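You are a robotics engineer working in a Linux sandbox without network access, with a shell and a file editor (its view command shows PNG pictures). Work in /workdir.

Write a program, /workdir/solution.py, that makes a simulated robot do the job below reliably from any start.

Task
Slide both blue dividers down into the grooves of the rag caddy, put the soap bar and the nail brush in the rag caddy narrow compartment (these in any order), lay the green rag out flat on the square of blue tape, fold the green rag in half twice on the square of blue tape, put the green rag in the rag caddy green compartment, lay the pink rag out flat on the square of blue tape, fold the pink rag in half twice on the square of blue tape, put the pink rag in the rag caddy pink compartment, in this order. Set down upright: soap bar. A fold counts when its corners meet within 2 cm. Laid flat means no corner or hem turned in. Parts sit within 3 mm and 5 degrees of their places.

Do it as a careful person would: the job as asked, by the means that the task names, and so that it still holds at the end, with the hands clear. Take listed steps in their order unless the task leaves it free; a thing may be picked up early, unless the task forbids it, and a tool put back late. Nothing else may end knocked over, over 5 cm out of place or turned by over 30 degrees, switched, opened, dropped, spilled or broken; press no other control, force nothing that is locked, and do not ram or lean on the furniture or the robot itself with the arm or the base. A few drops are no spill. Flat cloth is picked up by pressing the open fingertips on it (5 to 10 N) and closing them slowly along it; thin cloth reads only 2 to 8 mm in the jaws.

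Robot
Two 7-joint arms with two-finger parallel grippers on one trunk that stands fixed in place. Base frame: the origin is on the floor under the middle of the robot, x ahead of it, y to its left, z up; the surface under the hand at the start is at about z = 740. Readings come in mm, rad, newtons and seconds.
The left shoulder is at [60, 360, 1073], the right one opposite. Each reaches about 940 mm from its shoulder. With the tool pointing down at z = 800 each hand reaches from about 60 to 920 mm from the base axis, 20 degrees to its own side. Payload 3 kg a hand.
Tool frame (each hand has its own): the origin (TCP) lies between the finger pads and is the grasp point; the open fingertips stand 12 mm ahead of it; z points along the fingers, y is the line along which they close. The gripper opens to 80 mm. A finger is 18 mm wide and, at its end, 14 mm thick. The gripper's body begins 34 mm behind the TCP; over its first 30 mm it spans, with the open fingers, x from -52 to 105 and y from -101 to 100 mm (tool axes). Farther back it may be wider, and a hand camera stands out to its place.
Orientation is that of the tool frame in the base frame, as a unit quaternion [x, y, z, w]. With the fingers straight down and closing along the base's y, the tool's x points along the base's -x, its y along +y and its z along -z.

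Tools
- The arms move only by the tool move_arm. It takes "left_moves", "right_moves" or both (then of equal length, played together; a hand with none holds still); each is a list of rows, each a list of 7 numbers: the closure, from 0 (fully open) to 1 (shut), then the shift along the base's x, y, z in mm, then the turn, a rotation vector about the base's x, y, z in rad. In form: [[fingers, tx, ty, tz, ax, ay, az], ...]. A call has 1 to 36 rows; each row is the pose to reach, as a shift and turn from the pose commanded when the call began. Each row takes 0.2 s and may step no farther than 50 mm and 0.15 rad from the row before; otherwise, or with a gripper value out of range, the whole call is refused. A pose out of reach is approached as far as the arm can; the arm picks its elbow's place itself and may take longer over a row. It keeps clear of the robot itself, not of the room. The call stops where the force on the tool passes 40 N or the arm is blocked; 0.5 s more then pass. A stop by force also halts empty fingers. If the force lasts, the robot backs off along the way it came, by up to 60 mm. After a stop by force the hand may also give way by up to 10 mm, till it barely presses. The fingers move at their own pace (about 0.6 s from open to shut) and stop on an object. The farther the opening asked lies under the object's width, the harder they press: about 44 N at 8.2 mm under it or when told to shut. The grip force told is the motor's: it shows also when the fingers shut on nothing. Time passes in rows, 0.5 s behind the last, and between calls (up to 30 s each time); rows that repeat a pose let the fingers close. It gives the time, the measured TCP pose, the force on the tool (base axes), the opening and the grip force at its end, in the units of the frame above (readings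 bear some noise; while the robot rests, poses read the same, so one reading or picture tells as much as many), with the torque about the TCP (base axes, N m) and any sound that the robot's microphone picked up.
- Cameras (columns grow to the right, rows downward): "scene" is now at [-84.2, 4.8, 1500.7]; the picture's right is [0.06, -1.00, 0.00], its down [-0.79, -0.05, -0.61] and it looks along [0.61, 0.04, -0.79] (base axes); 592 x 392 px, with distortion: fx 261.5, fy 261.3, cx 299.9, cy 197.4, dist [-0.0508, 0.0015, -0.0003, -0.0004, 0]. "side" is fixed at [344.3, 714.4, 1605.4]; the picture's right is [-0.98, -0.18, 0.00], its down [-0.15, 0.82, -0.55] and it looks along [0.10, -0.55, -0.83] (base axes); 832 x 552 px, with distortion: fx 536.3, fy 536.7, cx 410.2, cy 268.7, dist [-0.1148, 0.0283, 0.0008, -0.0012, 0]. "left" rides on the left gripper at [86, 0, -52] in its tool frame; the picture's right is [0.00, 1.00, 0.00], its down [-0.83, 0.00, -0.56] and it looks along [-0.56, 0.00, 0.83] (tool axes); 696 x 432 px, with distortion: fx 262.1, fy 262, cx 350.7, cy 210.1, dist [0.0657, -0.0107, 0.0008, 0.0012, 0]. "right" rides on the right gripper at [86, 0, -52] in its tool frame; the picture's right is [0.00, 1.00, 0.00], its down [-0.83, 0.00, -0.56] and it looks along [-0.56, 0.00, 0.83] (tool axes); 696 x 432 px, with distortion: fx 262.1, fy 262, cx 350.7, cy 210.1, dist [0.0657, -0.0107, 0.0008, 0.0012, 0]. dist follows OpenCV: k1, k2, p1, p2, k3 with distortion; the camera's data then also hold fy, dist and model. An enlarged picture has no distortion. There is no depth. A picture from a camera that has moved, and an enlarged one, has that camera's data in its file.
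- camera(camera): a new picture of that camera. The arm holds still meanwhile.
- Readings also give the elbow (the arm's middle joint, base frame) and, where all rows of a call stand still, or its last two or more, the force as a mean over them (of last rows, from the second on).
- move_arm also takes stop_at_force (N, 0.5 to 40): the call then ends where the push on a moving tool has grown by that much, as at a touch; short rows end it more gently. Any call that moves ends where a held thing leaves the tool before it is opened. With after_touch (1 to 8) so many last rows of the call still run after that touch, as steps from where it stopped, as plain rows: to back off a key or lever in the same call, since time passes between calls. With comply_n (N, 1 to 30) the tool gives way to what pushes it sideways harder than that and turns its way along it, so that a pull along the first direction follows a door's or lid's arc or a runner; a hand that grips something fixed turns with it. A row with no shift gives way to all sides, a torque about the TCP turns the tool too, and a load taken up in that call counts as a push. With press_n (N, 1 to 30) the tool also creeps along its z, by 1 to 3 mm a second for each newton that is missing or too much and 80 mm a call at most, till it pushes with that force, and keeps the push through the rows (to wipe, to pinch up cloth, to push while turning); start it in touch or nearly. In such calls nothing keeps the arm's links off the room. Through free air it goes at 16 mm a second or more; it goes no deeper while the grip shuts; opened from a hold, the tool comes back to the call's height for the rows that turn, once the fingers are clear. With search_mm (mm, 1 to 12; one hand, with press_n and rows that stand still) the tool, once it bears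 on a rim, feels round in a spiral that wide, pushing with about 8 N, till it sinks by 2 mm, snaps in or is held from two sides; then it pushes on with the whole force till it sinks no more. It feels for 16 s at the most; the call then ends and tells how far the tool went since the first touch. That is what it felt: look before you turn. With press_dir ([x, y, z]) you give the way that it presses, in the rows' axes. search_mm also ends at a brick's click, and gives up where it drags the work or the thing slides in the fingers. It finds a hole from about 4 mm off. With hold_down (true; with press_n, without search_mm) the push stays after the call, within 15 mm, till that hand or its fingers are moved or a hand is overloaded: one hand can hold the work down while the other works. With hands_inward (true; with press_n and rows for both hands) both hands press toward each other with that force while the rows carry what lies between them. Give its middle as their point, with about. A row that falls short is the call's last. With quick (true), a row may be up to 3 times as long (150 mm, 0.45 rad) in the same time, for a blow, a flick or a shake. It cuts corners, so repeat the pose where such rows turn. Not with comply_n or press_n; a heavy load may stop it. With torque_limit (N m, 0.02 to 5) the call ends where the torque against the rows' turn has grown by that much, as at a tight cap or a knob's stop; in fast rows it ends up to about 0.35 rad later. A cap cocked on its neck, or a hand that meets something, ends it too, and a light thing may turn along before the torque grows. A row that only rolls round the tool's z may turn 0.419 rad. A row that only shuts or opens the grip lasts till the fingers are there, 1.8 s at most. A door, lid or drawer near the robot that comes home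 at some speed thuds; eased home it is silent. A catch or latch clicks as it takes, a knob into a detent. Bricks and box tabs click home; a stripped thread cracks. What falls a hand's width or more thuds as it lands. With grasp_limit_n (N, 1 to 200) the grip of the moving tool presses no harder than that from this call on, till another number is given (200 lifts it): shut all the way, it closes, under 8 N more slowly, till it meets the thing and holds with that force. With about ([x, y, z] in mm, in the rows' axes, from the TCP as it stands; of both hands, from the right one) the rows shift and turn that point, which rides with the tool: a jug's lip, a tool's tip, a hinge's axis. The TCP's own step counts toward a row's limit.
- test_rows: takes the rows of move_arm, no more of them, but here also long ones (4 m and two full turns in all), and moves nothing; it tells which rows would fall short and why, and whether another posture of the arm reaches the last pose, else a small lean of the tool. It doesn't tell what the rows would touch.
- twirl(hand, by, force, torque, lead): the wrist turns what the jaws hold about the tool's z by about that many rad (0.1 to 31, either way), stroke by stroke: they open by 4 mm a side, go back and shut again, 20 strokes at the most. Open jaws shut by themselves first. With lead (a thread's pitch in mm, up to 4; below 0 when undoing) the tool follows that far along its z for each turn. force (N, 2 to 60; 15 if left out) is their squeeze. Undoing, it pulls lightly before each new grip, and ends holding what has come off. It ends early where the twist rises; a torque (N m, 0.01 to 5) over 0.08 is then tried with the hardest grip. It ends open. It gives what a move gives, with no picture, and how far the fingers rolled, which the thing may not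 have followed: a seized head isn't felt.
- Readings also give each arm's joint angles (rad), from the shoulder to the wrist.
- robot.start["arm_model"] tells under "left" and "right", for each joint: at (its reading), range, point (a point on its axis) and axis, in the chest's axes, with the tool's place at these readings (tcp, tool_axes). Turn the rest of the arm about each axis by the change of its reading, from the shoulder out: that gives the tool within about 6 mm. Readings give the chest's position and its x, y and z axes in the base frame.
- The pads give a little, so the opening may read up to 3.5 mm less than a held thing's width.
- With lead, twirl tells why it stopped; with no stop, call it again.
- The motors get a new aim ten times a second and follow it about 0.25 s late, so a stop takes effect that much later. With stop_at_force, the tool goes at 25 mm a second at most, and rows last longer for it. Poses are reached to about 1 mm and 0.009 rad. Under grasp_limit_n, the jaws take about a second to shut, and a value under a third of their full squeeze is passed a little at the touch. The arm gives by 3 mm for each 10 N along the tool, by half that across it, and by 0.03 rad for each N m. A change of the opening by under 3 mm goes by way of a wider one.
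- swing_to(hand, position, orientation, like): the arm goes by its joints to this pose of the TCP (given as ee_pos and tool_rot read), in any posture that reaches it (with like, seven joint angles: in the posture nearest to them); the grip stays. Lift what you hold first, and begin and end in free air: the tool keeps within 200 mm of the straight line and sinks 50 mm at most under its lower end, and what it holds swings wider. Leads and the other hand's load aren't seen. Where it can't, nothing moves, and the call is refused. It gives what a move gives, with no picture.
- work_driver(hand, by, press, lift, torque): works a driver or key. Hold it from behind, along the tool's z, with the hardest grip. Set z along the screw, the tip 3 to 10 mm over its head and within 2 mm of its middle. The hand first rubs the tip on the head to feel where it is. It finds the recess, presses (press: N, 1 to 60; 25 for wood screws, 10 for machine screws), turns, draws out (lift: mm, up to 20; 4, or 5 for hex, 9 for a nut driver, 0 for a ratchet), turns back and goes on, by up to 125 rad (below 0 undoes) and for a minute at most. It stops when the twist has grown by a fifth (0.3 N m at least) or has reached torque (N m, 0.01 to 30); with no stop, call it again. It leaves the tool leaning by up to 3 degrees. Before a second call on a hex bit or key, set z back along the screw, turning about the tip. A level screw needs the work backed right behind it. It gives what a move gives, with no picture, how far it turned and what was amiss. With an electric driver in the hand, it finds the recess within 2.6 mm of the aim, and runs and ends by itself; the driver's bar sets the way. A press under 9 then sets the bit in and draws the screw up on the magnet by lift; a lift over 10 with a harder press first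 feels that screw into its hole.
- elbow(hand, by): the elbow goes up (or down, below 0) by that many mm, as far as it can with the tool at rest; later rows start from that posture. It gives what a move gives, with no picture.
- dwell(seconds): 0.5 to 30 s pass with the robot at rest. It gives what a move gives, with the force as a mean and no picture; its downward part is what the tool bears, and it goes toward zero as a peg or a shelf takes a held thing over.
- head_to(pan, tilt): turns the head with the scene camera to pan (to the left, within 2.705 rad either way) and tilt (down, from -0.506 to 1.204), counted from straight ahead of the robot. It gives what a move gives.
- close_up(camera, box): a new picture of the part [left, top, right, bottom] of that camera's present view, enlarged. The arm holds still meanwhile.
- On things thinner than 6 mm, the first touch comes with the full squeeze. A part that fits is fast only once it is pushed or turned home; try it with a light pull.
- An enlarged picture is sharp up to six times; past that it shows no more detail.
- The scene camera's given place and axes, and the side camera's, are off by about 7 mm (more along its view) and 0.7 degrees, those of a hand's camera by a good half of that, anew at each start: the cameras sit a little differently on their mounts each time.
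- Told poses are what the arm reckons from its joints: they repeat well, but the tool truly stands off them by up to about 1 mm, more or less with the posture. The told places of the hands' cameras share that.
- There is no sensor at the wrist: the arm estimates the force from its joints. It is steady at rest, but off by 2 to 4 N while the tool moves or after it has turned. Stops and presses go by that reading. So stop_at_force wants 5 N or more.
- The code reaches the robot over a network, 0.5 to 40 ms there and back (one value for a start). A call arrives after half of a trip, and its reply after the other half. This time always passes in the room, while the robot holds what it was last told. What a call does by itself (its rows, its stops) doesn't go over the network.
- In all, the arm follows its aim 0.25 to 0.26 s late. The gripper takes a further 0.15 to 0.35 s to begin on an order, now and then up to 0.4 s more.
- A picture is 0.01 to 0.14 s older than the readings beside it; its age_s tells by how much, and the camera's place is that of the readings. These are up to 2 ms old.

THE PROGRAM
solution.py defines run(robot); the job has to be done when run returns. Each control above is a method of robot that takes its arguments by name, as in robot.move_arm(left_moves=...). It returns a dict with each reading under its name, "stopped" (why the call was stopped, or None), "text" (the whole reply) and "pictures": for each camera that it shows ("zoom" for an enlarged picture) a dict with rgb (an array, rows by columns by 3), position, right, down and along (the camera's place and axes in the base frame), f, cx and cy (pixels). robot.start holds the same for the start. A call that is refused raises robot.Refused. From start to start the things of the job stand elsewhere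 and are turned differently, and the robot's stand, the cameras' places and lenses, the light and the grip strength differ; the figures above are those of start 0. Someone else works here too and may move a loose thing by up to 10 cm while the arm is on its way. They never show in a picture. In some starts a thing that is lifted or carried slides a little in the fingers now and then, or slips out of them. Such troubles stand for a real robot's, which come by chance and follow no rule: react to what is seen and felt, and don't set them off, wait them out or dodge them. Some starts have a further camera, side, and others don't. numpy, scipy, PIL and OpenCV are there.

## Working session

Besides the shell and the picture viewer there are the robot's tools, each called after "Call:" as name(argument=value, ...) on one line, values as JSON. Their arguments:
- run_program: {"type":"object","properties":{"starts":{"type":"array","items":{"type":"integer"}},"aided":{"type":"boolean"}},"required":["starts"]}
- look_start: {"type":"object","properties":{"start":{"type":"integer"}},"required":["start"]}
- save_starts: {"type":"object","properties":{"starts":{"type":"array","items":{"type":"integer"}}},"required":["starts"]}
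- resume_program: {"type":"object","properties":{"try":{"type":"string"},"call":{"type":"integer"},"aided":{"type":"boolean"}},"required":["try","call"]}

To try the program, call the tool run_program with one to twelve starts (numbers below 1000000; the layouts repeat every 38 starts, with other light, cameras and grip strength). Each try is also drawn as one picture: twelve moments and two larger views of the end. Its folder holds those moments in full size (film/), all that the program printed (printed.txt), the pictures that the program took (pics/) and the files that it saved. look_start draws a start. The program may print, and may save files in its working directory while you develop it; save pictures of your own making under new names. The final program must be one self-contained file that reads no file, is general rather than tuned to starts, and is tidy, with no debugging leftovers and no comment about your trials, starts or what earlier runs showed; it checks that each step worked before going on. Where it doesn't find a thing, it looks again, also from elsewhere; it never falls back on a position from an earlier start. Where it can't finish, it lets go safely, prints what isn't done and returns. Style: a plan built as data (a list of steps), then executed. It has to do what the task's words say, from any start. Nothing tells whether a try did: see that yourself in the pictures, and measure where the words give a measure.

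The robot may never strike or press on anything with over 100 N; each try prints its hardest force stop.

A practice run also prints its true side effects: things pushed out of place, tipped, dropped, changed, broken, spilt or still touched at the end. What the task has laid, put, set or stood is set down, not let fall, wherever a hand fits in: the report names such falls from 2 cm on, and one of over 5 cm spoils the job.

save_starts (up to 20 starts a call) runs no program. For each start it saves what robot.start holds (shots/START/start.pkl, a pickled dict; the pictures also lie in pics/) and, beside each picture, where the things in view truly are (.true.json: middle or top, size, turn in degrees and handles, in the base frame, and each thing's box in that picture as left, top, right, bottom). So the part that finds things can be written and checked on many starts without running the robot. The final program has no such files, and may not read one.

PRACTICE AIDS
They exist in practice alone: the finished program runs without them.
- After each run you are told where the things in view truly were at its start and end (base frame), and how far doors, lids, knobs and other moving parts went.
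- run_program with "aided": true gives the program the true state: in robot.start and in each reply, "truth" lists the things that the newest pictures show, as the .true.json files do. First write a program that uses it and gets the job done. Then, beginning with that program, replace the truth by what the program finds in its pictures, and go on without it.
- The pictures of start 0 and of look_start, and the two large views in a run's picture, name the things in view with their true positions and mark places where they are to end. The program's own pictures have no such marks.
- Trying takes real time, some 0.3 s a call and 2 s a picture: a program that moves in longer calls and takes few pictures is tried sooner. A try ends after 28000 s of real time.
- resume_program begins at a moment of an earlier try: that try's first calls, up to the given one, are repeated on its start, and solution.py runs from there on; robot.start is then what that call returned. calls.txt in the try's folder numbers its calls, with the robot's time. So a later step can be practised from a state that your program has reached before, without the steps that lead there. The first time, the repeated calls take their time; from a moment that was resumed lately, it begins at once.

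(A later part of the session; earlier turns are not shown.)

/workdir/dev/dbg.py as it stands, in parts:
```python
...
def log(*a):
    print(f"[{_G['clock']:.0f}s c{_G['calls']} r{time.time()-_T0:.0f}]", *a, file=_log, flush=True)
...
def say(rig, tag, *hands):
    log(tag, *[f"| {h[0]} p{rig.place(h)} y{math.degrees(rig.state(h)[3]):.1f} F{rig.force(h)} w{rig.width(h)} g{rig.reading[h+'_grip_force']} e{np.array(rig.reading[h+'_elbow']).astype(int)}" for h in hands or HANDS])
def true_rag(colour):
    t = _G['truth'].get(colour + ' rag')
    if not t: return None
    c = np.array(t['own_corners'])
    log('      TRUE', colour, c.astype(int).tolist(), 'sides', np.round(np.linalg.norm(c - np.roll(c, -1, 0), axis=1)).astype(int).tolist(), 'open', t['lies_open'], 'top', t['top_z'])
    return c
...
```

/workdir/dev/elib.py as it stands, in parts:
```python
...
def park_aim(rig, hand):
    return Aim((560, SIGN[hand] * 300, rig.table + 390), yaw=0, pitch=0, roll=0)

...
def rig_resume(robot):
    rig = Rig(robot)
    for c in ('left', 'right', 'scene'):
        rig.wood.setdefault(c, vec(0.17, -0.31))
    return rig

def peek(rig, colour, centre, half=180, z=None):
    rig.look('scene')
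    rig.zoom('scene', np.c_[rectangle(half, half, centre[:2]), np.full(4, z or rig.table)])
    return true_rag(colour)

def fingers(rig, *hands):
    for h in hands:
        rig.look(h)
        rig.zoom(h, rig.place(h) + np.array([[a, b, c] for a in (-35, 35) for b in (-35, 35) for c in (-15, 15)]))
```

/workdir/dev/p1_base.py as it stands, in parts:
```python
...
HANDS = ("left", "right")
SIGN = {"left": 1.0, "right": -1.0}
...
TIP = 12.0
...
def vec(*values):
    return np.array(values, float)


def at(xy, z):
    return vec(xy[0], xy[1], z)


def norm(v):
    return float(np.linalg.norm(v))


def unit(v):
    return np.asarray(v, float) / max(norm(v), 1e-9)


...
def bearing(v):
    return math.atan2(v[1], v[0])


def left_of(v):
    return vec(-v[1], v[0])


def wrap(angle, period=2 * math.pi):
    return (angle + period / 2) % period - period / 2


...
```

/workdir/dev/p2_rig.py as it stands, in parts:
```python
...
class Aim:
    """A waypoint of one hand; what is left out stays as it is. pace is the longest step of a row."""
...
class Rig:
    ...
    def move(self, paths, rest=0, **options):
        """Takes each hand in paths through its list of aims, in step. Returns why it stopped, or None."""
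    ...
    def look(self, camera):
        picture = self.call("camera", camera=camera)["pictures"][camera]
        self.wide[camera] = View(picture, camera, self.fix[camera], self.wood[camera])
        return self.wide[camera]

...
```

```bash
cd /workdir/dev; cat e12.py e5.py e6.py build.py mont.py
```

```text
def touch_z(rig, pitch):
    return rig.table + TIP * math.cos(pitch) + 9 * abs(math.sin(pitch))

def pinch2(rig, P, Y, pitch, gap, depth):
    z0 = touch_z(rig, pitch)
    rig.move({h: [Aim(at(P[h], 820), yaw=Y[h], pitch=pitch, roll=0, gap=gap), Aim(at(P[h], z0 + 16)), Aim(at(P[h], z0 - depth), pace=6)] for h in P}, rest=1)
    say(rig, 'down', *P)
    todo = list(P)
    for k in range(4):
        rig.move({h: [Aim(gap=0)] for h in todo}, rest=2)
        for _ in range(3):
            if all(rig.reading[h + '_grip_force'] > 15 for h in todo): break
            rig.call('dwell', seconds=0.7)
        say(rig, 'pinched', *P)
        todo = [h for h in todo if rig.width(h) > 5.5]
        if not todo: break
        rig.move({h: [Aim(gap=20)] for h in todo})

def run(robot):
    rig = rig_resume(robot)
    T = vec(490, -40)
    c = peek(rig, 'green', T)[:, :2]
    m = {'left': (c[0] + c[1]) / 2, 'right': (c[2] + c[3]) / 2}
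    e = unit(m['left'] - m['right'])
    P = {h: m[h] - SIGN[h] * 18 * e for h in HANDS}
    span = norm(P['left'] - P['right'])
    pinch2(rig, P, {h: facing(h) + wrap(bearing(e) - math.pi / 2) for h in HANDS}, 0, 28, 0)
    rig.move({h: [Aim((None, None, 800), pace=25), Aim((None, None, 895), pace=40), Aim((T[0] + 160, T[1] + SIGN[h] * span / 2, 890), yaw=facing(h))] for h in HANDS})
    rig.move({h: [Aim((None, None, 872)), Aim((T[0] + 60, None, 825), roll=SIGN[h] * 0.35, pace=30), Aim((T[0] - 45, None, 772), pace=30), Aim((T[0] - 55, None, 767), pace=10)] for h in HANDS})
    say(rig, 'laid'); fingers(rig, 'left'); true_rag('green')
    rig.move({h: [Aim(gap=20)] for h in HANDS})
    rig.move({h: [Aim((T[0] - 85, None, 785), pace=15), Aim((None, None, 860), roll=0)] for h in HANDS})
    rig.look('left')
    rig.move({h: [park_aim(rig, h)] for h in HANDS})
    c = peek(rig, 'green', T)[:, :2]
    log('FOLD1 miss', norm(c[0] - c[1]), norm(c[2] - c[3]))
    a, b = (c[0] + c[1]) / 2, (c[2] + c[3]) / 2
    e = unit(a - b); n = left_of(e); hem = (a + b) / 2
    P = {'right': hem + 22 * n, 'left': hem + 110 * n}
    off = {'left': -44, 'right': 44}
    y = wrap(bearing(e) - math.pi / 2)
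    rig.move({h: [Aim(at(P[h] + (np.sign(off[h]) * 60, SIGN[h] * 120), 900), yaw=y + (h == 'right') * math.pi, pitch=-0.38)] for h in HANDS})
    pinch2(rig, P, {'left': y, 'right': y + math.pi}, -0.38, 48, 1)
    fingers(rig, *HANDS); true_rag('green')
    rig.move({h: [Aim((None, None, 800), pace=25), Aim((None, None, 895), pace=40), Aim((T[0] + off[h], T[1] - 150, 895), yaw=(h == 'right') * math.pi)] for h in HANDS})
    say(rig, 'top'); [rig.look(h) for h in HANDS]; true_rag('green')
    rig.move({h: [Aim((None, None, 866)), Aim((None, T[1] - 55, 822), pace=30), Aim((None, T[1] + 40, 772), pace=30), Aim((None, T[1] + 48, 764), pace=10)] for h in HANDS})
    say(rig, 'laid'); fingers(rig, *HANDS); true_rag('green')
    rig.move({h: [Aim(gap=20)] for h in HANDS})
    rig.move({h: [Aim((None, None, 810), pace=20)] for h in HANDS})
    [rig.look(h) for h in HANDS]
    rig.move({h: [Aim((T[0] + 2 * off[h], T[1] + 50 + SIGN[h] * 150, 930)), park_aim(rig, h)] for h in HANDS})
    c = peek(rig, 'green', T, 110)
    log('FOLD2 miss', np.linalg.norm(c[:, None] - c[None], axis=2).max())
    h = 'left'
    p = vec(T[0], T[1] + 48)
    pinch2(rig, {h: p}, {h: 0}, 0, 44, -3)
    fingers(rig, h); true_rag('green')
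    t = _G['truth']['rag caddy green compartment']; q = vec(*t['top'][:2]); yaw = math.radians(t['yaw'])
    u = heading(yaw); u = u if u[1] > 0 else -u
    rig.go(h, Aim((None, None, 800), pace=25), Aim((None, None, 930), pace=40), Aim(at(q - 130 * u, 925), yaw=bearing(u) - math.pi / 2))
    rig.look(h); true_rag('green')
    rig.go(h, *[Aim(at(q + s * u, z), pace=25) for s, z in ((-110, 895), (-40, 850), (30, 815), (55, 790), (50, 768))])
    say(rig, 'in', h); rig.look(h); true_rag('green')
    rig.go(h, Aim(gap=20)); rig.go(h, Aim((None, None, 830), pace=25), park_aim(rig, h))
    c = peek(rig, 'green', q, 110)
    log('IN miss', np.linalg.norm(c[:, None] - c[None], axis=2).max())
def other(h): return 'left' if h == 'right' else 'right'
HANG_Z = 1275.0
def hang_xy(holder): return vec(520, SIGN[holder] * 45)
def facing(h): return -SIGN[h] * math.pi / 2

def scan(rig, holder, colour, z, n, step):
    free = other(holder); H = hang_xy(holder)
    y0 = facing(holder) - SIGN[holder] * 0.0 - step * (n - 1) / 2
    rig.move({holder: [Aim(), Aim(at(H, HANG_Z), yaw=y0, pitch=0)], free: [Aim((520, SIGN[free] * 230, 1120), yaw=facing(free), gap=80), Aim((H[0], H[1] + SIGN[free] * 250, z), pitch=-1.2)]}, rest=3)
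    say(rig, 'scan')
    out = []
    for k in range(n):
        if k: rig.go(holder, Aim(yaw=y0 + k * step, rows=4), rest=1)
        v = rig.look(free)
        out.append(dict(rgb=v.rgb.astype(np.uint8), view=dict(position=v.place, right=v.axes[0], down=v.axes[1], along=v.axes[2], f=v.focal[0], fy=v.focal[1], cx=v.centre[0], cy=v.centre[1], dist=v.dist), wood=v.wood, state=rig.state(holder), colour=colour, truth=_G['truth'][colour + ' rag']))
    _G['n'] += 1
    pickle.dump(out, open(f'scan{_G["n"]}.pkl', 'wb'))
    return true_rag(colour)

def take(rig, holder, colour, k, inset, lift):
    free = other(holder); H = hang_xy(holder)
    c = np.array(_G['truth'][colour + ' rag']['own_corners'])[k]
    want = SIGN[free] * math.pi / 2
    y = rig.state(holder)[3] + want - bearing(c[:2] - H)
    y = easy_yaw(holder, H, y, 2 * math.pi)
    rig.go(holder, Aim(yaw=y), rest=4)
    rig.look(free); c = true_rag(colour)[k]
    p = c + vec(0, -SIGN[free] * inset, lift)
    rig.go(free, Aim(p + vec(0, SIGN[free] * 90, 0), pitch=-1.57), Aim(p, pace=25))
    rig.look(free)
    rig.go(free, Aim(gap=0)); say(rig, 'took')
    rig.look(free); true_rag(colour)
    return p

def run(robot):
    dbg_truth(robot.start)
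    rig = Rig(robot)
    T = setup(rig)
    colour = 'green' if abs(T[0] - 490) < 20 else 'pink'
    o = see_rag(rig, T, colour)
    ok = np.array([reach_of('right', p) > 320 and p[1] > T[1] - 380 for p in o.points])
    tip = o.points[np.argmax(np.linalg.norm(o.points - o.centre, axis=1) * ok)]
    d = o.inward(tip); g = tip + 17 * d
    pinch(rig, {'right': (g, easy_yaw('right', g, bearing(d)))}, gap=40, z=2)
    rig.go('right', Aim(at((g + hang_xy('right')) / 2, 1100)))
    c = scan(rig, 'right', colour, 1010, 6, 0.5)
    k = int(np.argmin(c[:, 2]))
    take(rig, 'right', colour, k, 0, 16)
    rig.go('right', Aim((520, -150, 1230), gap=0), Aim((520, -170, 1230), gap=80, rows=3), Aim((520, -280, 1200), yaw=1.57))
    rig.go('left', Aim((520, 45, 1150)))
    c = scan(rig, 'left', colour, 1010, 10, 0.5)
    H = hang_xy('left')
    k2 = max([(k + 1) % 4, (k + 3) % 4], key=lambda j: norm(c[j, :2] - (H + c[(k + 2) % 4, :2]) / 2))
    p = take(rig, 'left', colour, k2, 12, 10)
    span = norm(p - rig.place('left')); log('span', span)
    z = 1100
    rig.move({'left': [Aim((600, T[1] + span / 2 - 25, 1200), yaw=-1.57), Aim((620, T[1] + span / 2, z))], 'right': [Aim((600, T[1] - span / 2 + 45, 1080), pitch=-0.8), Aim((620, T[1] - span / 2, z), pitch=0)]}, rest=3)
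    say(rig, 'spread')
    rig.zoom('scene', np.array([[620, T[1] - 200, 1130], [620, T[1] + 200, 820]])); true_rag(colour)
    x0, x1 = T[0] + 215, T[0] - 112
    rig.move({h: [Aim((x0, None, 740 + 275)), Aim(rows=2), Aim((x0 - 110, None, 740 + 215), pace=40), Aim((x1 + 10, None, 740 + 22), pace=40), Aim((x1, None, 740 + 14), pace=10)] for h in HANDS})
    say(rig, 'laid')
    for h in HANDS: rig.look(h)
    release(rig, HANDS)
    say(rig, 'parked')
    o = see_rag(rig, T, colour)
    dbg_top(o.top, f'laid {o.area / RAG ** 2:.2f}', [o.points], [], colour)


def tpose(name):
    t = _G['truth'][name]
    return vec(*(t.get('centre') or t['top'])[:2], math.radians(t['yaw']))

def keep(views, tag):
    out = []
    for v in views:
        out.append(dict(rgb=v.rgb.astype(np.uint8), camera=v.camera, view=dict(position=v.place, right=v.axes[0], down=v.axes[1], along=v.axes[2], f=v.focal[0], fy=v.focal[1], cx=v.centre[0], cy=v.centre[1], dist=v.dist), wood=v.wood, truth=dict(_G['truth'])))
    pickle.dump(out, open(tag + '.pkl', 'wb'))

def run(robot):
    dbg_truth(robot.start)
    rig = Rig(robot)
    T = setup(rig)
    C = tpose('rag caddy'); B = tpose('divider board')
    h = 'left'
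    views = []
    for own, z, dyaw in (((0, 23), 860, 0), ((0, 23), 860, math.pi), ((0, 150), 860, 0), ((0, -100), 860, 0), ((0, -20), 960, math.pi / 2)):
        own = vec(*own) * (1, 1 if own[1] != 23 else -1)
        p = to_world(C, own)
        yaw = easy_yaw(h, p, C[2]) + dyaw
        yaw = easy_yaw(h, p, yaw, 2 * math.pi)
        rig.go(h, Aim(at(p, z), yaw=yaw, gap=80), rest=1)
        say(rig, 'view', h)
        views.append(rig.look(h))
        if z < 900 and own[1] != -100:
            for sx in (-1, 1):
                views.append(rig.zoom(h, to_world(C, np.array([[sx * 86 + a, own[1] + b, c] for a in (-12, 12) for b in (-12, 12) for c in (746, 780)]))))
    keep(views, 'caddy')
    views = []
    for own, z, dyaw in (((-65, 0), 880, 0), ((-65, 0), 880, math.pi / 2), ((100, 0), 880, 0), ((100, 0), 880, math.pi / 2)):
        p = to_world(B, vec(*own))
        yaw = easy_yaw(h, p, B[2] + dyaw)
        rig.go(h, Aim(at(p, z), yaw=yaw, gap=80), rest=1)
        views.append(rig.look(h))
        views.append(rig.zoom(h, to_world(B, np.array([[own[0] + a, b, c] for a in (-70, 70) for b in (-45, 45) for c in (746, 780)]))))
    keep(views, 'board')
    # divider by truth
    D = _G['truth']['dividers'][0]
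    for k, D in enumerate(list(_G['truth']['dividers'])):
        p = vec(*D['centre'][:2]); yaw = easy_yaw(h, p, math.radians(D['yaw']))
        rig.go(h, Aim(at(p, 860), yaw=yaw, gap=26), Aim(at(p, 800)), Aim(at(p, 779), pace=15))
        rig.look(h)
        rig.go(h, Aim(gap=0)); say(rig, 'grip', h)
        rig.go(h, Aim(at(p, 800), pace=12), Aim(at(p, 870))); say(rig, 'lift', h)
        v1 = rig.look(h)
        q = to_world(C, vec(0, (-23, 150.5)[k])); yaw = easy_yaw(h, q, C[2])
        rig.go(h, Aim(at(q, 870), yaw=yaw), Aim(at(q, 821), pace=25), rest=2); say(rig, 'over', h)
        keep([v1, rig.look(h)], f'held{k}')
        r = rig.call('move_arm', left_moves=[[1, 0, 0, -10, 0, 0, 0], [1, 0, 0, -25, 0, 0, 0], [1, 0, 0, -42, 0, 0, 0]], stop_at_force=8); say(rig, 'down', h)
        rig.look(h)
        if rig.place(h)[2] > 785:
            r = rig.call('move_arm', left_moves=[[1, 0, 0, 0, 0, 0, 0]] * 3, press_n=12, search_mm=5); say(rig, 'search', h); log(r['text'])
            rig.look(h)
        rig.go(h, Aim(gap=26)); rig.go(h, Aim((None, None, 880)))
        rig.look(h)
        log(_G['truth']['dividers'], _G['truth']['rag caddy'])
    # board by a pair of posts
    p = to_world(B, vec(-15, 22)); yaw = easy_yaw(h, p, B[2])
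    rig.go(h, Aim(at(p, 860), yaw=yaw, gap=40), Aim(at(p, 790)))
    v1 = rig.look(h)
    rig.go(h, Aim(at(p, 761), pace=10), stop_at_force=10)
    rig.go(h, Aim(gap=0)); say(rig, 'post', h)
    keep([v1, rig.look(h)], 'post')
    rig.go(h, Aim(at(p + (60, 0), None) if False else (p[0] + 70, p[1], None), pace=15), stop_at_force=20); say(rig, 'dragged', h)
    rig.go(h, Aim(gap=40)); rig.go(h, Aim((None, None, 880))); rig.look(h)
    log(_G['truth']['divider board'])
    # caddy by its wall
    p = to_world(C, vec(86, 40)); yaw = easy_yaw(h, p, C[2] + math.pi / 2)
    rig.go(h, Aim(at(p, 880), yaw=yaw, gap=36), Aim(at(p, 800)), Aim(at(p, 768), pace=15))
    rig.go(h, Aim(gap=0)); say(rig, 'wall', h)
    rig.go(h, Aim((p[0] + 40, p[1] + 60, None), pace=15), stop_at_force=20); say(rig, 'dragged', h)
    rig.go(h, Aim(yaw=yaw + 0.4, rows=6), stop_at_force=20); say(rig, 'turned', h)
    rig.go(h, Aim(gap=36)); rig.go(h, Aim((None, None, 880))); rig.look(h)
    log(_G['truth']['rag caddy'])
import sys,re
final='--final' in sys.argv
files=[a for a in sys.argv[1:] if not a.startswith('--')]
s=''.join(open('/workdir/dev/'+f).read() for f in files)
if final: s=''.join(l for l in s.splitlines(True) if not l.rstrip().endswith('#D'))
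open('/workdir/solution.py','w').write(s)
compile(s,'solution.py','exec')
print(len(s.splitlines()),'lines')
import sys,cv2,numpy as np
def mont(files,cols=2,w=696,out='/tmp/m.png',label=True):
    ims=[]
    for f in files:
        im=cv2.imread(f) if isinstance(f,str) else f
        h=int(round(im.shape[0]*w/im.shape[1]))
        im=cv2.resize(im,(w,h),interpolation=cv2.INTER_AREA if im.shape[1]>w else cv2.INTER_CUBIC)
        if label and isinstance(f,str):
            p=f.split('/'); t=(p[-3][:3]+p[-3][9:] if len(p)>2 and p[-2] in('pics','film') else '')+' '+p[-1][:-4]
            cv2.putText(im,t,(4,14),0,0.5,(0,0,0),3);cv2.putText(im,t,(4,14),0,0.5,(0,255,255),1)
        ims.append(im)
    rows=[]
    for i in range(0,len(ims),cols):
        r=ims[i:i+cols]; H=max(x.shape[0] for x in r)
        r=[np.pad(x,((0,H-x.shape[0]),(0,0),(0,0))) for x in r]+[np.zeros((H,w,3),np.uint8)]*(cols-len(r))
        rows.append(np.hstack(r))
    cv2.imwrite(out,np.vstack(rows))
if __name__=='__main__':
    mont(sys.argv[3:],int(sys.argv[1]),int(sys.argv[2]))
```

```bash
cd /workdir; cat runs/013_start50/log.txt; ls runs/013_start50/pics; cat runs/012_start50/log.txt; ls runs/012_start50/pics; cat runs/013_start50/printed.txt | head -30
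```

```text
[0s c2 r3]       TRUE green [[361, 85, 744], [618, 57, 741], [603, -205, 744], [346, -171, 741]] sides [259, 262, 259, 256] open 0.96 top 748.0
[99s c3 r7] down | l p[488.5  52.9 754.1] y-92.9 F[2.7 0.  5.3] w27.8 g0.1 e[ 238  202 1297] | r p[ 475.7 -170.   753.8] y87.3 F[-1.   3.9  6.1] w27.8 g0.0 e[ 239 -242 1319]
[109s c7 r25] pinched | l p[488.2  52.9 754.3] y-92.9 F[2.8 0.1 4.8] w2.9 g6.1 e[ 238  202 1297] | r p[ 475.5 -170.   753.9] y87.4 F[-1.3  3.4  5.8] w2.6 g14.8 e[ 239 -241 1320]
[114s c9 r38] laid | l p[435.7  72.3 766.7] y-90.2 F[1.9 2.  0.8] w2.6 g6.3 e[ 166  156 1306] | r p[ 434.8 -151.7  766.4] y89.8 F[1.  3.9 1.5] w2.6 g14.6 e[ 197 -189 1315]
[114s c11 r39]       TRUE green [[554, 96, 741], [558, 85, 744], [557, -179, 746], [553, -169, 741]] sides [12, 264, 12, 265] open 0.49 top 766.0
[120s c17 r47]       TRUE green [[554, 96, 741], [558, 85, 744], [557, -179, 745], [553, -169, 741]] sides [12, 264, 11, 265] open 0.5 top 756.0
[120s c17 r47] FOLD1 miss 11.704699910719626 10.770329614269007
[128s c19 r52] down | r p[533.8 -41.  756.9] y179.7 F[-2.5  3.7  8.1] w47.7 g0.0 e[ 238 -138 1232] | l p[446.2 -41.7 756.6] y-0.0 F[5.3 4.3 5.5] w47.7 g0.2 e[ 216  168 1286]
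[131s c20 r62] pinched | r p[533.9 -40.4 756.8] y179.5 F[-1.9  4.1  7.6] w7.7 g23.7 e[ 238 -138 1232] | l p[446.7 -42.5 757. ] y-0.2 F[2.9 0.2 5.8] w3.2 g29.1 e[ 216  168 1286]
[135s c22 r71] pinched | r p[533.5 -40.  758. ] y179.4 F[-1.5  5.   0.7] w8.6 g21.3 e[ 238 -139 1234] | l p[446.6 -42.5 757. ] y-0.2 F[1.8 0.  6.4] w3.2 g29.1 e[ 216  168 1286]
[143s c25 r88] pinched | r p[534.1 -40.3 758.5] y179.5 F[-2.7  5.3  2.3] w8.6 g15.3 e[ 238 -139 1233] | l p[446.6 -42.5 757. ] y-0.2 F[2.5 0.5 6.3] w3.2 g28.7 e[ 216  168 1286]
[146s c27 r96] pinched | r p[533.8 -39.8 758.1] y179.5 F[-1.6  4.1  2.8] w7.0 g15.7 e[ 238 -139 1233] | l p[446.6 -42.5 757. ] y-0.2 F[2.1 0.5 5.5] w3.2 g29.0 e[ 216  168 1286]
[147s c32 r102]       TRUE green [[554, 82, 741], [559, 66, 744], [546, -165, 746], [539, -162, 741]] sides [17, 231, 9, 244] open 0.44 top 760.0
[150s c33 r109] top | l p[ 445.2 -188.6  892.2] y-0.2 F[ 0.7  3.  -1.2] w2.6 g29.1 e[ 194  175 1306] | r p[ 533.4 -191.7  890.8] y180.3 F[-1.6  5.1 -0.5] w20.2 g0.1 e[ 202 -226 1334]
[150s c35 r110]       TRUE green [[436, -147, 741], [505, -187, 741], [479, -220, 741], [429, -175, 741]] sides [80, 42, 67, 29] open 0.15 top 894.0
[152s c36 r119] laid | l p[445.6   8.1 763.8] y-0.2 F[ 1.7  0.2 -1.5] w2.6 g28.5 e[ 208  178 1299] | r p[533.4   8.7 764.3] y180.5 F[-1.4  3.8  0.5] w20.2 g0.0 e[ 238 -131 1223]
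[152s c40 r122]       TRUE green [[418, -136, 741], [512, -120, 741], [481, -139, 749], [405, -142, 751]] sides [95, 37, 76, 17] open 0.31 top 775.0
[161s c47 r134]       TRUE green [[418, -136, 741], [512, -120, 741], [482, -140, 749], [404, -142, 751]] sides [95, 37, 78, 18] open 0.31 top 772.0
[161s c47 r134] FOLD2 miss 110.67068265805538
[165s c48 r139] down | l p[490.1   9.2 755.6] y0.5 F[ 2.1  0.6 -0.7] w43.5 g0.1 e[ 201  148 1277]
[167s c49 r143] pinched | l p[490.1   9.2 755.7] y0.5 F[ 1.7  0.6 -0.2] w1.9 g29.4 e[ 201  148 1277]
[167s c51 r144]       TRUE green [[419, -137, 741], [516, -115, 741], [498, -122, 750], [409, -141, 753]] sides [99, 21, 91, 16] open 0.3 top 773.0
[169s c53 r151]       TRUE green [[476, 53, 741], [565, 167, 795], [549, 153, 786], [478, 54, 742]] sides [154, 23, 130, 2] open 0.15 top 923.0
[172s c54 r160] in | l p[459.3 307.8 768.1] y16.7 F[ 4.3  2.7 -0.3] w1.9 g29.6 e[ 227  265 1336]
[172s c55 r161]       TRUE green [[408, 120, 741], [560, 229, 747], [544, 206, 756], [485, 129, 753]] sides [187, 29, 97, 78] open 0.35 top 797.0
[176s c59 r168]       TRUE green [[408, 120, 741], [561, 229, 747], [546, 206, 757], [486, 130, 753]] sides [188, 29, 97, 80] open 0.35 top 796.0
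[176s c59 r168] IN miss 187.95212156291294
086_scene.json
086_scene.png
087_zoom.json
087_zoom.png
097_left.json
097_left.png
098_zoom.json
098_zoom.png
101_left.json
101_left.png
104_scene.json
104_scene.png
105_zoom.json
105_zoom.png
120_left.json
120_left.png
121_zoom.json
121_zoom.png
122_right.json
122_right.png
123_zoom.json
123_zoom.png
125_left.json
125_left.png
126_right.json
126_right.png
129_left.json
129_left.png
130_zoom.json
130_zoom.png
131_right.json
131_right.png
132_zoom.json
132_zoom.png
135_left.json
135_left.png
136_right.json
136_right.png
139_scene.json
139_scene.png
140_zoom.json
140_zoom.png
143_left.json
143_left.png
144_zoom.json
144_zoom.png
146_left.json
146_left.png
149_left.json
149_left.png
152_scene.json
152_scene.png
153_zoom.json
153_zoom.png
[127s c1 r9] down | l p[451.3 -41.1 756.3] y0.2 F[2.2 2.7 8.1] w47.7 g0.1 e[ 241  190 1286] | r p[539.9 -40.4 757.2] y179.8 F[-2.6  4.6  6.5] w47.4 g0.0 e[ 271 -180 1245]
[129s c2 r17] pinched | l p[451.9 -41.2 756.8] y0.3 F[4.4 2.4 5.4] w3.2 g28.5 e[ 240  189 1284] | r p[540.2 -39.5 757.2] y179.8 F[-2.6  4.5  7.3] w9.3 g28.4 e[ 271 -180 1245]
[129s c6 r21]       TRUE green [[547, 80, 741], [551, 69, 743], [562, -158, 745], [556, -149, 741]] sides [12, 227, 12, 229] open 0.43 top 757.0
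[132s c7 r29] top | l p[ 445.1 -188.3  891.5] y0.3 F[ 2.6  2.1 -2. ] w2.9 g29.0 e[ 209  184 1304] | r p[ 532.4 -190.5  891.5] y179.8 F[-2.1  4.8  1. ] w9.3 g28.5 e[ 215 -267 1344]
[132s c11 r33]       TRUE green [[462, -152, 741], [544, -168, 775], [542, -207, 757], [476, -192, 741]] sides [90, 43, 70, 42] open 0.14 top 892.0
[134s c12 r42] laid | l p[445.   10.5 764.6] y0.2 F[ 1.9 -0.4  0.5] w2.9 g29.0 e[ 229  204 1304] | r p[533.1  11.5 764.4] y179.7 F[-1.5  4.   0.7] w9.3 g28.1 e[ 265 -165 1235]
[134s c16 r46]       TRUE green [[460, -134, 741], [546, -75, 741], [546, -110, 743], [457, -131, 753]] sides [104, 35, 92, 13] open 0.29 top 771.0
[145s c23 r64]       TRUE green [[453, -92, 741], [542, -37, 741], [542, -72, 744], [451, -88, 754]] sides [105, 35, 93, 14] open 0.31 top 775.0
[145s c23 r64] FOLD2 miss 105.12373661547615
117_left.json
117_left.png
118_zoom.json
118_zoom.png
119_right.json
119_right.png
120_zoom.json
120_zoom.png
122_left.json
122_left.png
123_right.json
123_right.png
124_scene.json
124_scene.png
125_zoom.json
125_zoom.png
127_left.json
127_left.png
128_zoom.json
128_zoom.png
129_right.json
129_right.png
130_zoom.json
130_zoom.png
134_left.json
134_left.png
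135_right.json
135_right.png
137_scene.json
137_scene.png
138_zoom.json
138_zoom.png
```

View /workdir/start0/pics/000_scene.png

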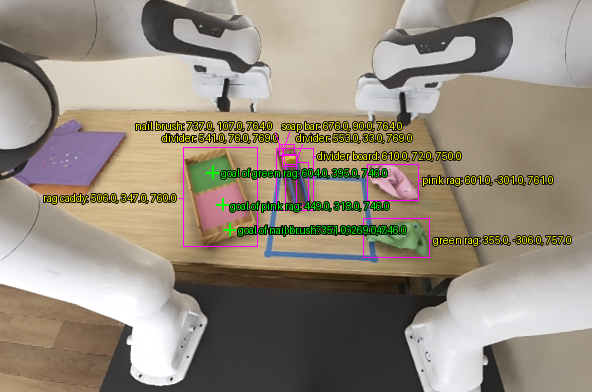

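```bash
cd /workdir/dev; R=../runs/013_start50/pics; python3 mont.py 2 696 $R/105_zoom.png $R/101_left.png $R/120_left.png $R/121_zoom.png $R/122_right.png $R/123_zoom.png
```

```text
(no output)
```

View /tmp/m.png

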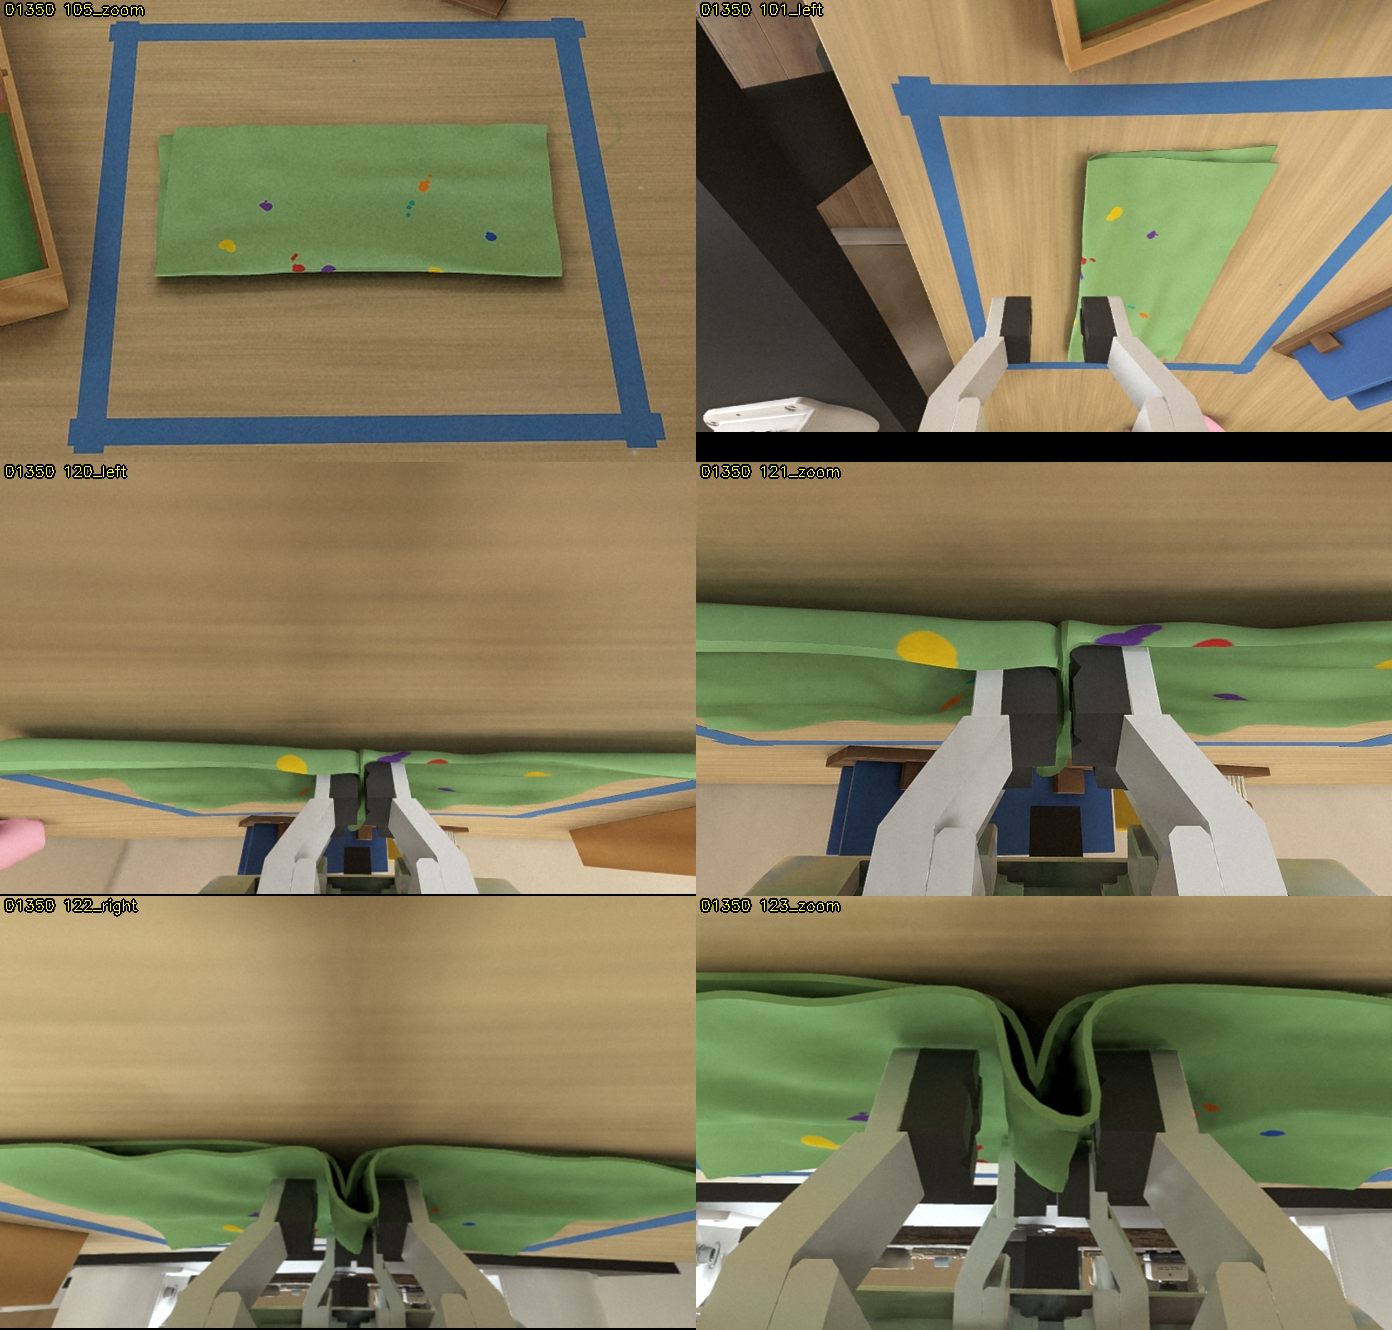

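```bash
cd /workdir/dev; R=../runs/012_start50/pics; python3 mont.py 3 560 $R/119_right.png $R/120_zoom.png $R/123_right.png $R/122_left.png $R/125_zoom.png $R/130_zoom.png; cat e9.py e11.py; cat ../runs/010_start50/log.txt; tail -12 ../runs/009_start50/log.txt
```

```text
def run(robot):
    rig = rig_resume(robot)
    T = vec(490, -40)
    h = 'left'
    for p, z, gap, yaw in (((505, 45), 752.5, 36, 0), ((505, -120), 750.5, 36, 0), ((505, -40), 748.5, 36, 0), ((540, -40), 751, 36, 0), ((448, -40), 751, 44, 0)):
        p = vec(*p)
        rig.go(h, Aim(at(p, 800), yaw=yaw, gap=gap), Aim(at(p, 770)), Aim(at(p, z), pace=6), rest=1)
        say(rig, f'down {p} {z}', h)
        rig.go(h, Aim(gap=0), rest=1)
        say(rig, 'pinched', h); rig.look(h); true_rag('green')
        rig.go(h, Aim(gap=gap + 2))
        rig.go(h, Aim(at(p, 800), pace=20))
        rig.look(h); true_rag('green')
    rig.go(h, Aim((None, None, 900)), park_aim(rig, h))
    peek(rig, 'green', T)


def run(robot):
    rig = rig_resume(robot)
    T = vec(490, -40)
    P = {'left': vec(456, -40.5), 'right': vec(533, -40.5)}
    P = {'left': vec(452, -40.5), 'right': vec(540, -40.5)}
    Y = {'left': 0, 'right': math.pi}
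    off = {h: P[h][0] - 496 for h in HANDS}
    pit = -0.38; z0 = 740 + 12 * math.cos(pit) + 9 * abs(math.sin(pit))
    rig.move({h: [Aim(at(P[h] + (np.sign(off[h]) * 60, SIGN[h] * 120), 900), yaw=Y[h], pitch=pit, gap=48), Aim(at(P[h], 820)), Aim(at(P[h], z0 + 18)), Aim(at(P[h], z0 - 1), pace=6)] for h in HANDS}, rest=1)
    say(rig, 'down')
    rig.move({h: [Aim(gap=0)] for h in HANDS}, rest=2)
    say(rig, 'pinched'); fingers(rig, *HANDS); true_rag('green')
    rig.move({h: [Aim((None, None, 800), pace=25), Aim((None, None, 895), pace=40), Aim((T[0] + off[h], T[1] - 150, 895))] for h in HANDS})
    say(rig, 'top'); [rig.look(h) for h in HANDS]; peek(rig, 'green', vec(T[0], T[1] - 150), 100, 830)
    rig.move({h: [Aim((None, None, 866)), Aim((None, T[1] - 55, 822), pace=30), Aim((None, T[1] + 40, 772), pace=30), Aim((None, T[1] + 52, 764), pace=10)] for h in HANDS})
    say(rig, 'laid'); fingers(rig, *HANDS); true_rag('green')
    rig.move({h: [Aim(gap=28)] for h in HANDS})
    rig.move({h: [Aim((None, T[1] + 105, 763), pace=12), Aim((None, None, 810), pace=20)] for h in HANDS})
    [rig.look(h) for h in HANDS]
    rig.move({h: [Aim((T[0] + 2 * off[h], T[1] + 100 + SIGN[h] * 150, 930)), park_aim(rig, h)] for h in HANDS})
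    c = peek(rig, 'green', T, 110)
    log('FOLD2 miss', np.linalg.norm(c[:, None] - c[None], axis=2).max())
[123s c1 r52] down [505.  45.] 752.5 | l p[504.7  44.7 754.4] y0.1 F[2.6 1.8 4.3] w36.2 g0.2 e[ 237  191 1289]
[125s c2 r57] pinched | l p[504.7  44.7 754.4] y0.2 F[1.6 4.  3.9] w2.2 g22.7 e[ 237  191 1289]
[125s c3 r58]       TRUE green [[550, 89, 743], [554, 73, 746], [559, -167, 746], [552, -163, 741]] sides [17, 240, 9, 252] open 0.47 top 765.0
[128s c6 r66]       TRUE green [[553, 102, 741], [556, 88, 743], [559, -167, 746], [552, -163, 741]] sides [14, 255, 9, 265] open 0.51 top 755.0
[131s c7 r70] down [ 505. -120.] 750.5 | l p[ 505.9 -121.1  754.6] y-0.0 F[1.4 2.2 7.1] w35.8 g0.1 e[ 231  132 1231]
[132s c8 r75] pinched | l p[ 506.3 -121.4  755. ] y0.1 F[2.2 2.4 5.9] w2.2 g29.0 e[ 232  133 1231]
[132s c9 r76]       TRUE green [[555, 93, 741], [557, 81, 743], [544, -162, 745], [547, -161, 742]] sides [12, 243, 4, 254] open 0.47 top 762.0
[139s c12 r92]       TRUE green [[555, 94, 741], [557, 81, 743], [557, -170, 744], [551, -172, 741]] sides [13, 251, 7, 266] open 0.5 top 754.0
[141s c13 r96] down [505. -40.] 748.5 | l p[505.9 -40.5 754.2] y-0.5 F[ 1.1  2.  11.4] w36.2 g1.0 e[ 236  162 1263]
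[147s c14 r109] pinched | l p[507.  -40.8 754.3] y-0.5 F[ 2.3  1.3 11.6] w2.2 g12.3 e[ 236  162 1264]
[147s c15 r110]       TRUE green [[556, 85, 741], [560, 72, 743], [561, -158, 747], [555, -166, 742]] sides [14, 230, 11, 251] open 0.45 top 763.0
[150s c18 r117]       TRUE green [[556, 96, 741], [559, 84, 743], [562, -166, 746], [556, -171, 741]] sides [13, 250, 9, 267] open 0.51 top 755.0
[152s c19 r120] down [540. -40.] 751 | l p[540.7 -40.5 754.9] y0.1 F[0.9 3.5 7.3] w36.2 g0.0 e[ 251  163 1251]
[154s c20 r126] pinched | l p[541.  -40.2 754.8] y0.3 F[4.2 2.4 5.4] w2.6 g28.5 e[ 251  163 1251]
[154s c21 r127]       TRUE green [[564, 86, 741], [569, 74, 743], [573, -153, 746], [562, -163, 741]] sides [13, 227, 16, 249] open 0.48 top 759.0
[157s c24 r136]       TRUE green [[559, 93, 741], [561, 84, 743], [563, -170, 746], [557, -172, 741]] sides [9, 254, 8, 265] open 0.52 top 755.0
[159s c25 r139] down [448. -40.] 751 | l p[449.2 -40.3 754.3] y-0.1 F[0.3 2.  4.9] w44.5 g0.0 e[ 215  165 1284]
[161s c26 r145] pinched | l p[449.1 -40.7 754.4] y0.1 F[1.5 1.7 4.1] w3.2 g28.1 e[ 215  165 1284]
[161s c27 r146]       TRUE green [[543, 89, 741], [546, 81, 743], [552, -169, 746], [545, -170, 741]] sides [9, 250, 9, 259] open 0.46 top 759.0
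[164s c30 r153]       TRUE green [[557, 94, 741], [558, 86, 743], [561, -170, 746], [555, -173, 741]] sides [8, 256, 8, 267] open 0.5 top 753.0
[167s c33 r156]       TRUE green [[557, 94, 741], [558, 86, 743], [561, -170, 746], [555, -173, 741]] sides [8, 256, 8, 267] open 0.5 top 753.0
[124s c26 r76] down | l p[491.5 -40.9 754.6] y0.3 F[1.1 1.  0.9] w44.2 g0.1 e[ 231  164 1270]
[126s c27 r81] pinched | l p[491.4 -41.  754.6] y0.2 F[1.  2.8 1.5] w2.2 g29.0 e[ 231  164 1270]
[126s c29 r83]       TRUE green [[550, 94, 741], [557, 72, 743], [552, -165, 745], [550, -163, 742]] sides [23, 237, 4, 257] open 0.45 top 766.0
[128s c30 r90] top | l p[ 489.9 -200.   900. ] y0.3 F[ 3.1  0.8 -1.5] w2.2 g29.1 e[ 202  140 1269]
[128s c33 r92]       TRUE green [[464, -103, 741], [549, -203, 766], [554, -209, 763], [425, -194, 742]] sides [134, 8, 132, 99] open 0.16 top 900.0
[131s c34 r102] laid | l p[489.9  12.2 762.6] y0.2 F[ 3.3  0.6 -0.3] w2.2 g28.7 e[ 230  188 1292]
[131s c36 r104]       TRUE green [[473, -84, 741], [565, -92, 741], [581, -93, 746], [431, -171, 741]] sides [92, 17, 169, 97] open 0.34 top 779.0
[137s c42 r115]       TRUE green [[473, -84, 741], [565, -91, 741], [581, -93, 746], [431, -171, 741]] sides [92, 17, 169, 97] open 0.35 top 778.0
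[137s c42 r115] FOLD2 miss [[  0.   92.3 108.5  96.6]
 [ 92.3   0.   16.9 156.1]
 [108.5  16.9   0.  169.1]
 [ 96.6 156.1 169.1   0. ]]
```

View /tmp/m.png

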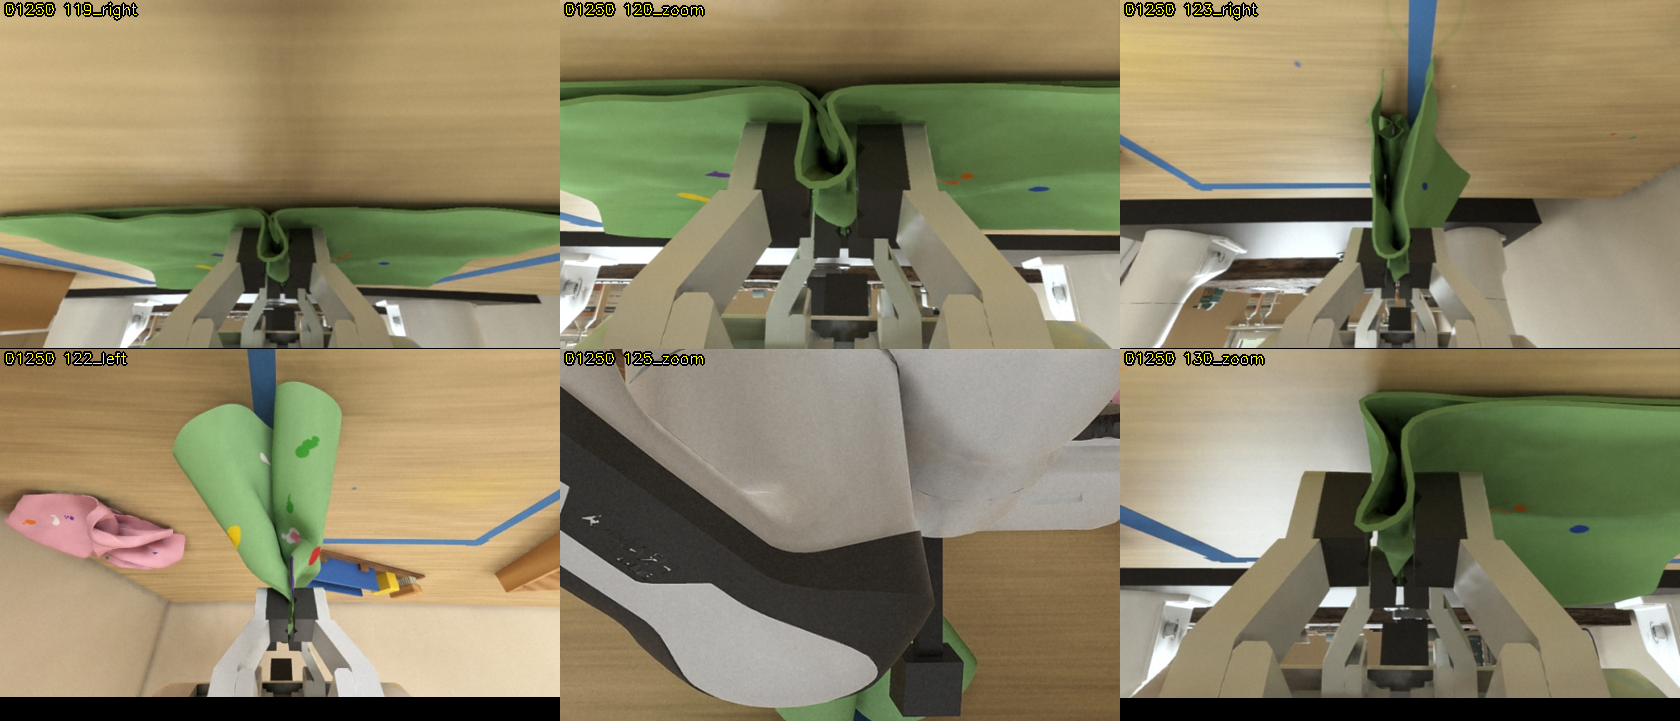

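```bash
cd /workdir/dev; cat > e13.py <<'EOF'


def touch_z(rig, pitch):
    return rig.table + TIP * math.cos(pitch) + 9 * abs(math.sin(pitch))

def run(robot):
    rig = rig_resume(robot)
    T = vec(490, -40)
    c = peek(rig, 'green', T)[:, :2]
    a, b = (c[0] + c[1]) / 2, (c[2] + c[3]) / 2
    e = unit(a - b); n = left_of(e); hem = (a + b) / 2
    P = {'right': hem + INSET * n, 'left': hem + (INSET + 88) * n}
    off = {'left': -44, 'right': 44}
    y = wrap(bearing(e) - math.pi / 2)
    Y = {'left': y, 'right': y + math.pi}
    pitch = -0.38; z0 = touch_z(rig, pitch)
    rig.move({h: [Aim(at(P[h] + (np.sign(off[h]) * 60, SIGN[h] * 120), 900), yaw=Y[h], pitch=pitch, gap=GAP), Aim(at(P[h], 820)), Aim(at(P[h], z0 + 16)), Aim(at(P[h], z0 - DEPTH), pace=6)] for h in HANDS}, rest=1)
    say(rig, 'down')
    if MODE == 'fast':
        rig.move({h: [Aim(gap=0)] for h in HANDS}, rest=2)
    elif MODE == 'rows':
        rig.move({h: [Aim((None, None, z0 - DEPTH + 0.3 * (k % 2)), gap=g) for k, g in enumerate(np.linspace(GAP, 0, 13)[1:])] for h in HANDS}, rest=2)
    elif MODE == 'press':
        rig.move({h: [Aim(gap=0, rows=12)] for h in HANDS}, rest=2, press_n=9, press_dir=[0, 0, -1])
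    elif MODE == 'limit':
        rig.move({h: [Aim(gap=0)] for h in HANDS}, rest=2, grasp_limit_n=6)
        say(rig, 'soft')
        rig.move({h: [Aim(gap=0)] for h in HANDS}, rest=2, grasp_limit_n=200)
    say(rig, 'pinched'); fingers(rig, 'right'); true_rag('green')
    rig.move({h: [Aim((None, None, 800), pace=15), Aim((None, None, 890), pace=30), Aim((T[0] + off[h], T[1] - 130, 890), yaw=(h == 'right') * math.pi)] for h in HANDS})
    say(rig, 'top'); [rig.look(h) for h in HANDS]; true_rag('green')
    rig.move({h: [Aim((None, None, 866)), Aim((None, T[1] - 45, 822), pace=30), Aim((None, T[1] + 50, 772), pace=30), Aim((None, T[1] + 58, 764), pace=10)] for h in HANDS})
    rig.move({h: [Aim(gap=24)] for h in HANDS})
    rig.move({h: [Aim((None, None, 820), pace=20)] for h in HANDS})
    rig.look('right')
    rig.move({h: [Aim((T[0] + 2 * off[h], T[1] + 50 + SIGN[h] * 150, 930)), park_aim(rig, h)] for h in HANDS})
    c = peek(rig, 'green', T, 110)
    log('FOLD2 miss', np.linalg.norm(c[:, None] - c[None], axis=2).max())
EOF
cat > bv.sh <<'EOF'
#!/bin/bash
# bv.sh "VARS" eN.py
cd /workdir/dev; echo -e "\n\n$1" > var.py; shift
python3 build.py p1_base.py p2_rig.py p3_fit.py p4_cal.py dbg.py elib.py var.py "$@"
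EOF
chmod +x bv.sh; ./bv.sh "INSET, GAP, DEPTH, MODE = 22, 76, 1, 'rows'" e13.py
```

```text
619 lines
```

Call:
resume_program(try="009_start50", call=93, aided=true)

```text
start 50: the program ran to its end; ended at 151 s after 16 calls; force stops 0; side effects: none; picture: runs/014_start50/film.png
truly, at the start (base frame, mm): rag caddy middle [577.0, 291.0, 760.0], turned -73.0 degrees; divider middle [764.0, -98.0, 769.0], turned 63.0 degrees; divider middle [725.0, -78.0, 769.0], turned 63.0 degrees; soap bar middle [805.0, 30.0, 764.0], turned 153.0 degrees; rag caddy narrow compartment top [743.0, 341.0, 746.0], turned -73.0 degrees; nail brush middle [834.0, 87.0, 764.0], turned 153.0 degrees; green rag middle [403.0, -366.0, 758.0], its own corners [[357.0, -450.0, 742.0], [389.0, -370.0, 741.0], [381.0, -243.0, 741.0], [408.0, -431.0, 773.0]], 25% lying open; square of blue tape top [490.0, -40.0, 740.0], turned -90.0 degrees; rag caddy green compartment top [473.0, 259.0, 746.0], turned -73.0 degrees; pink rag middle [617.0, -429.0, 758.0], its own corners [[653.0, -455.0, 741.0], [631.0, -344.0, 741.0], [637.0, -381.0, 743.0], [562.0, -499.0, 741.0]], 27% lying open; rag caddy pink compartment top [639.0, 310.0, 746.0], turned -73.0 degrees; divider board middle [774.0, -30.0, 750.0], turned 63.0 degrees
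truly, at the end (base frame, mm): rag caddy middle [577.0, 291.0, 760.0], turned -73.0 degrees; divider middle [764.0, -98.0, 769.0], turned 63.0 degrees; divider middle [725.0, -78.0, 769.0], turned 63.0 degrees; soap bar middle [805.0, 30.0, 764.0], turned 153.0 degrees; rag caddy narrow compartment top [743.0, 341.0, 746.0], turned -73.0 degrees; nail brush middle [834.0, 87.0, 764.0], turned 153.0 degrees; green rag middle [497.0, -13.0, 746.0], its own corners [[560.0, -79.0, 741.0], [571.0, -51.0, 741.0], [558.0, -82.0, 747.0], [551.0, -81.0, 743.0]], 26% lying open; square of blue tape top [490.0, -40.0, 740.0], turned -90.0 degrees; rag caddy green compartment top [473.0, 259.0, 746.0], turned -73.0 degrees; pink rag middle [617.0, -429.0, 758.0], its own corners [[653.0, -455.0, 741.0], [631.0, -344.0, 741.0], [637.0, -381.0, 743.0], [562.0, -499.0, 741.0]], 27% lying open; rag caddy pink compartment top [639.0, 310.0, 746.0], turned -73.0 degrees
```

```bash
cd /workdir/dev; ./bv.sh "INSET, GAP, DEPTH, MODE = 22, 56, 0, 'limit'" e13.py
```

```text
619 lines
```

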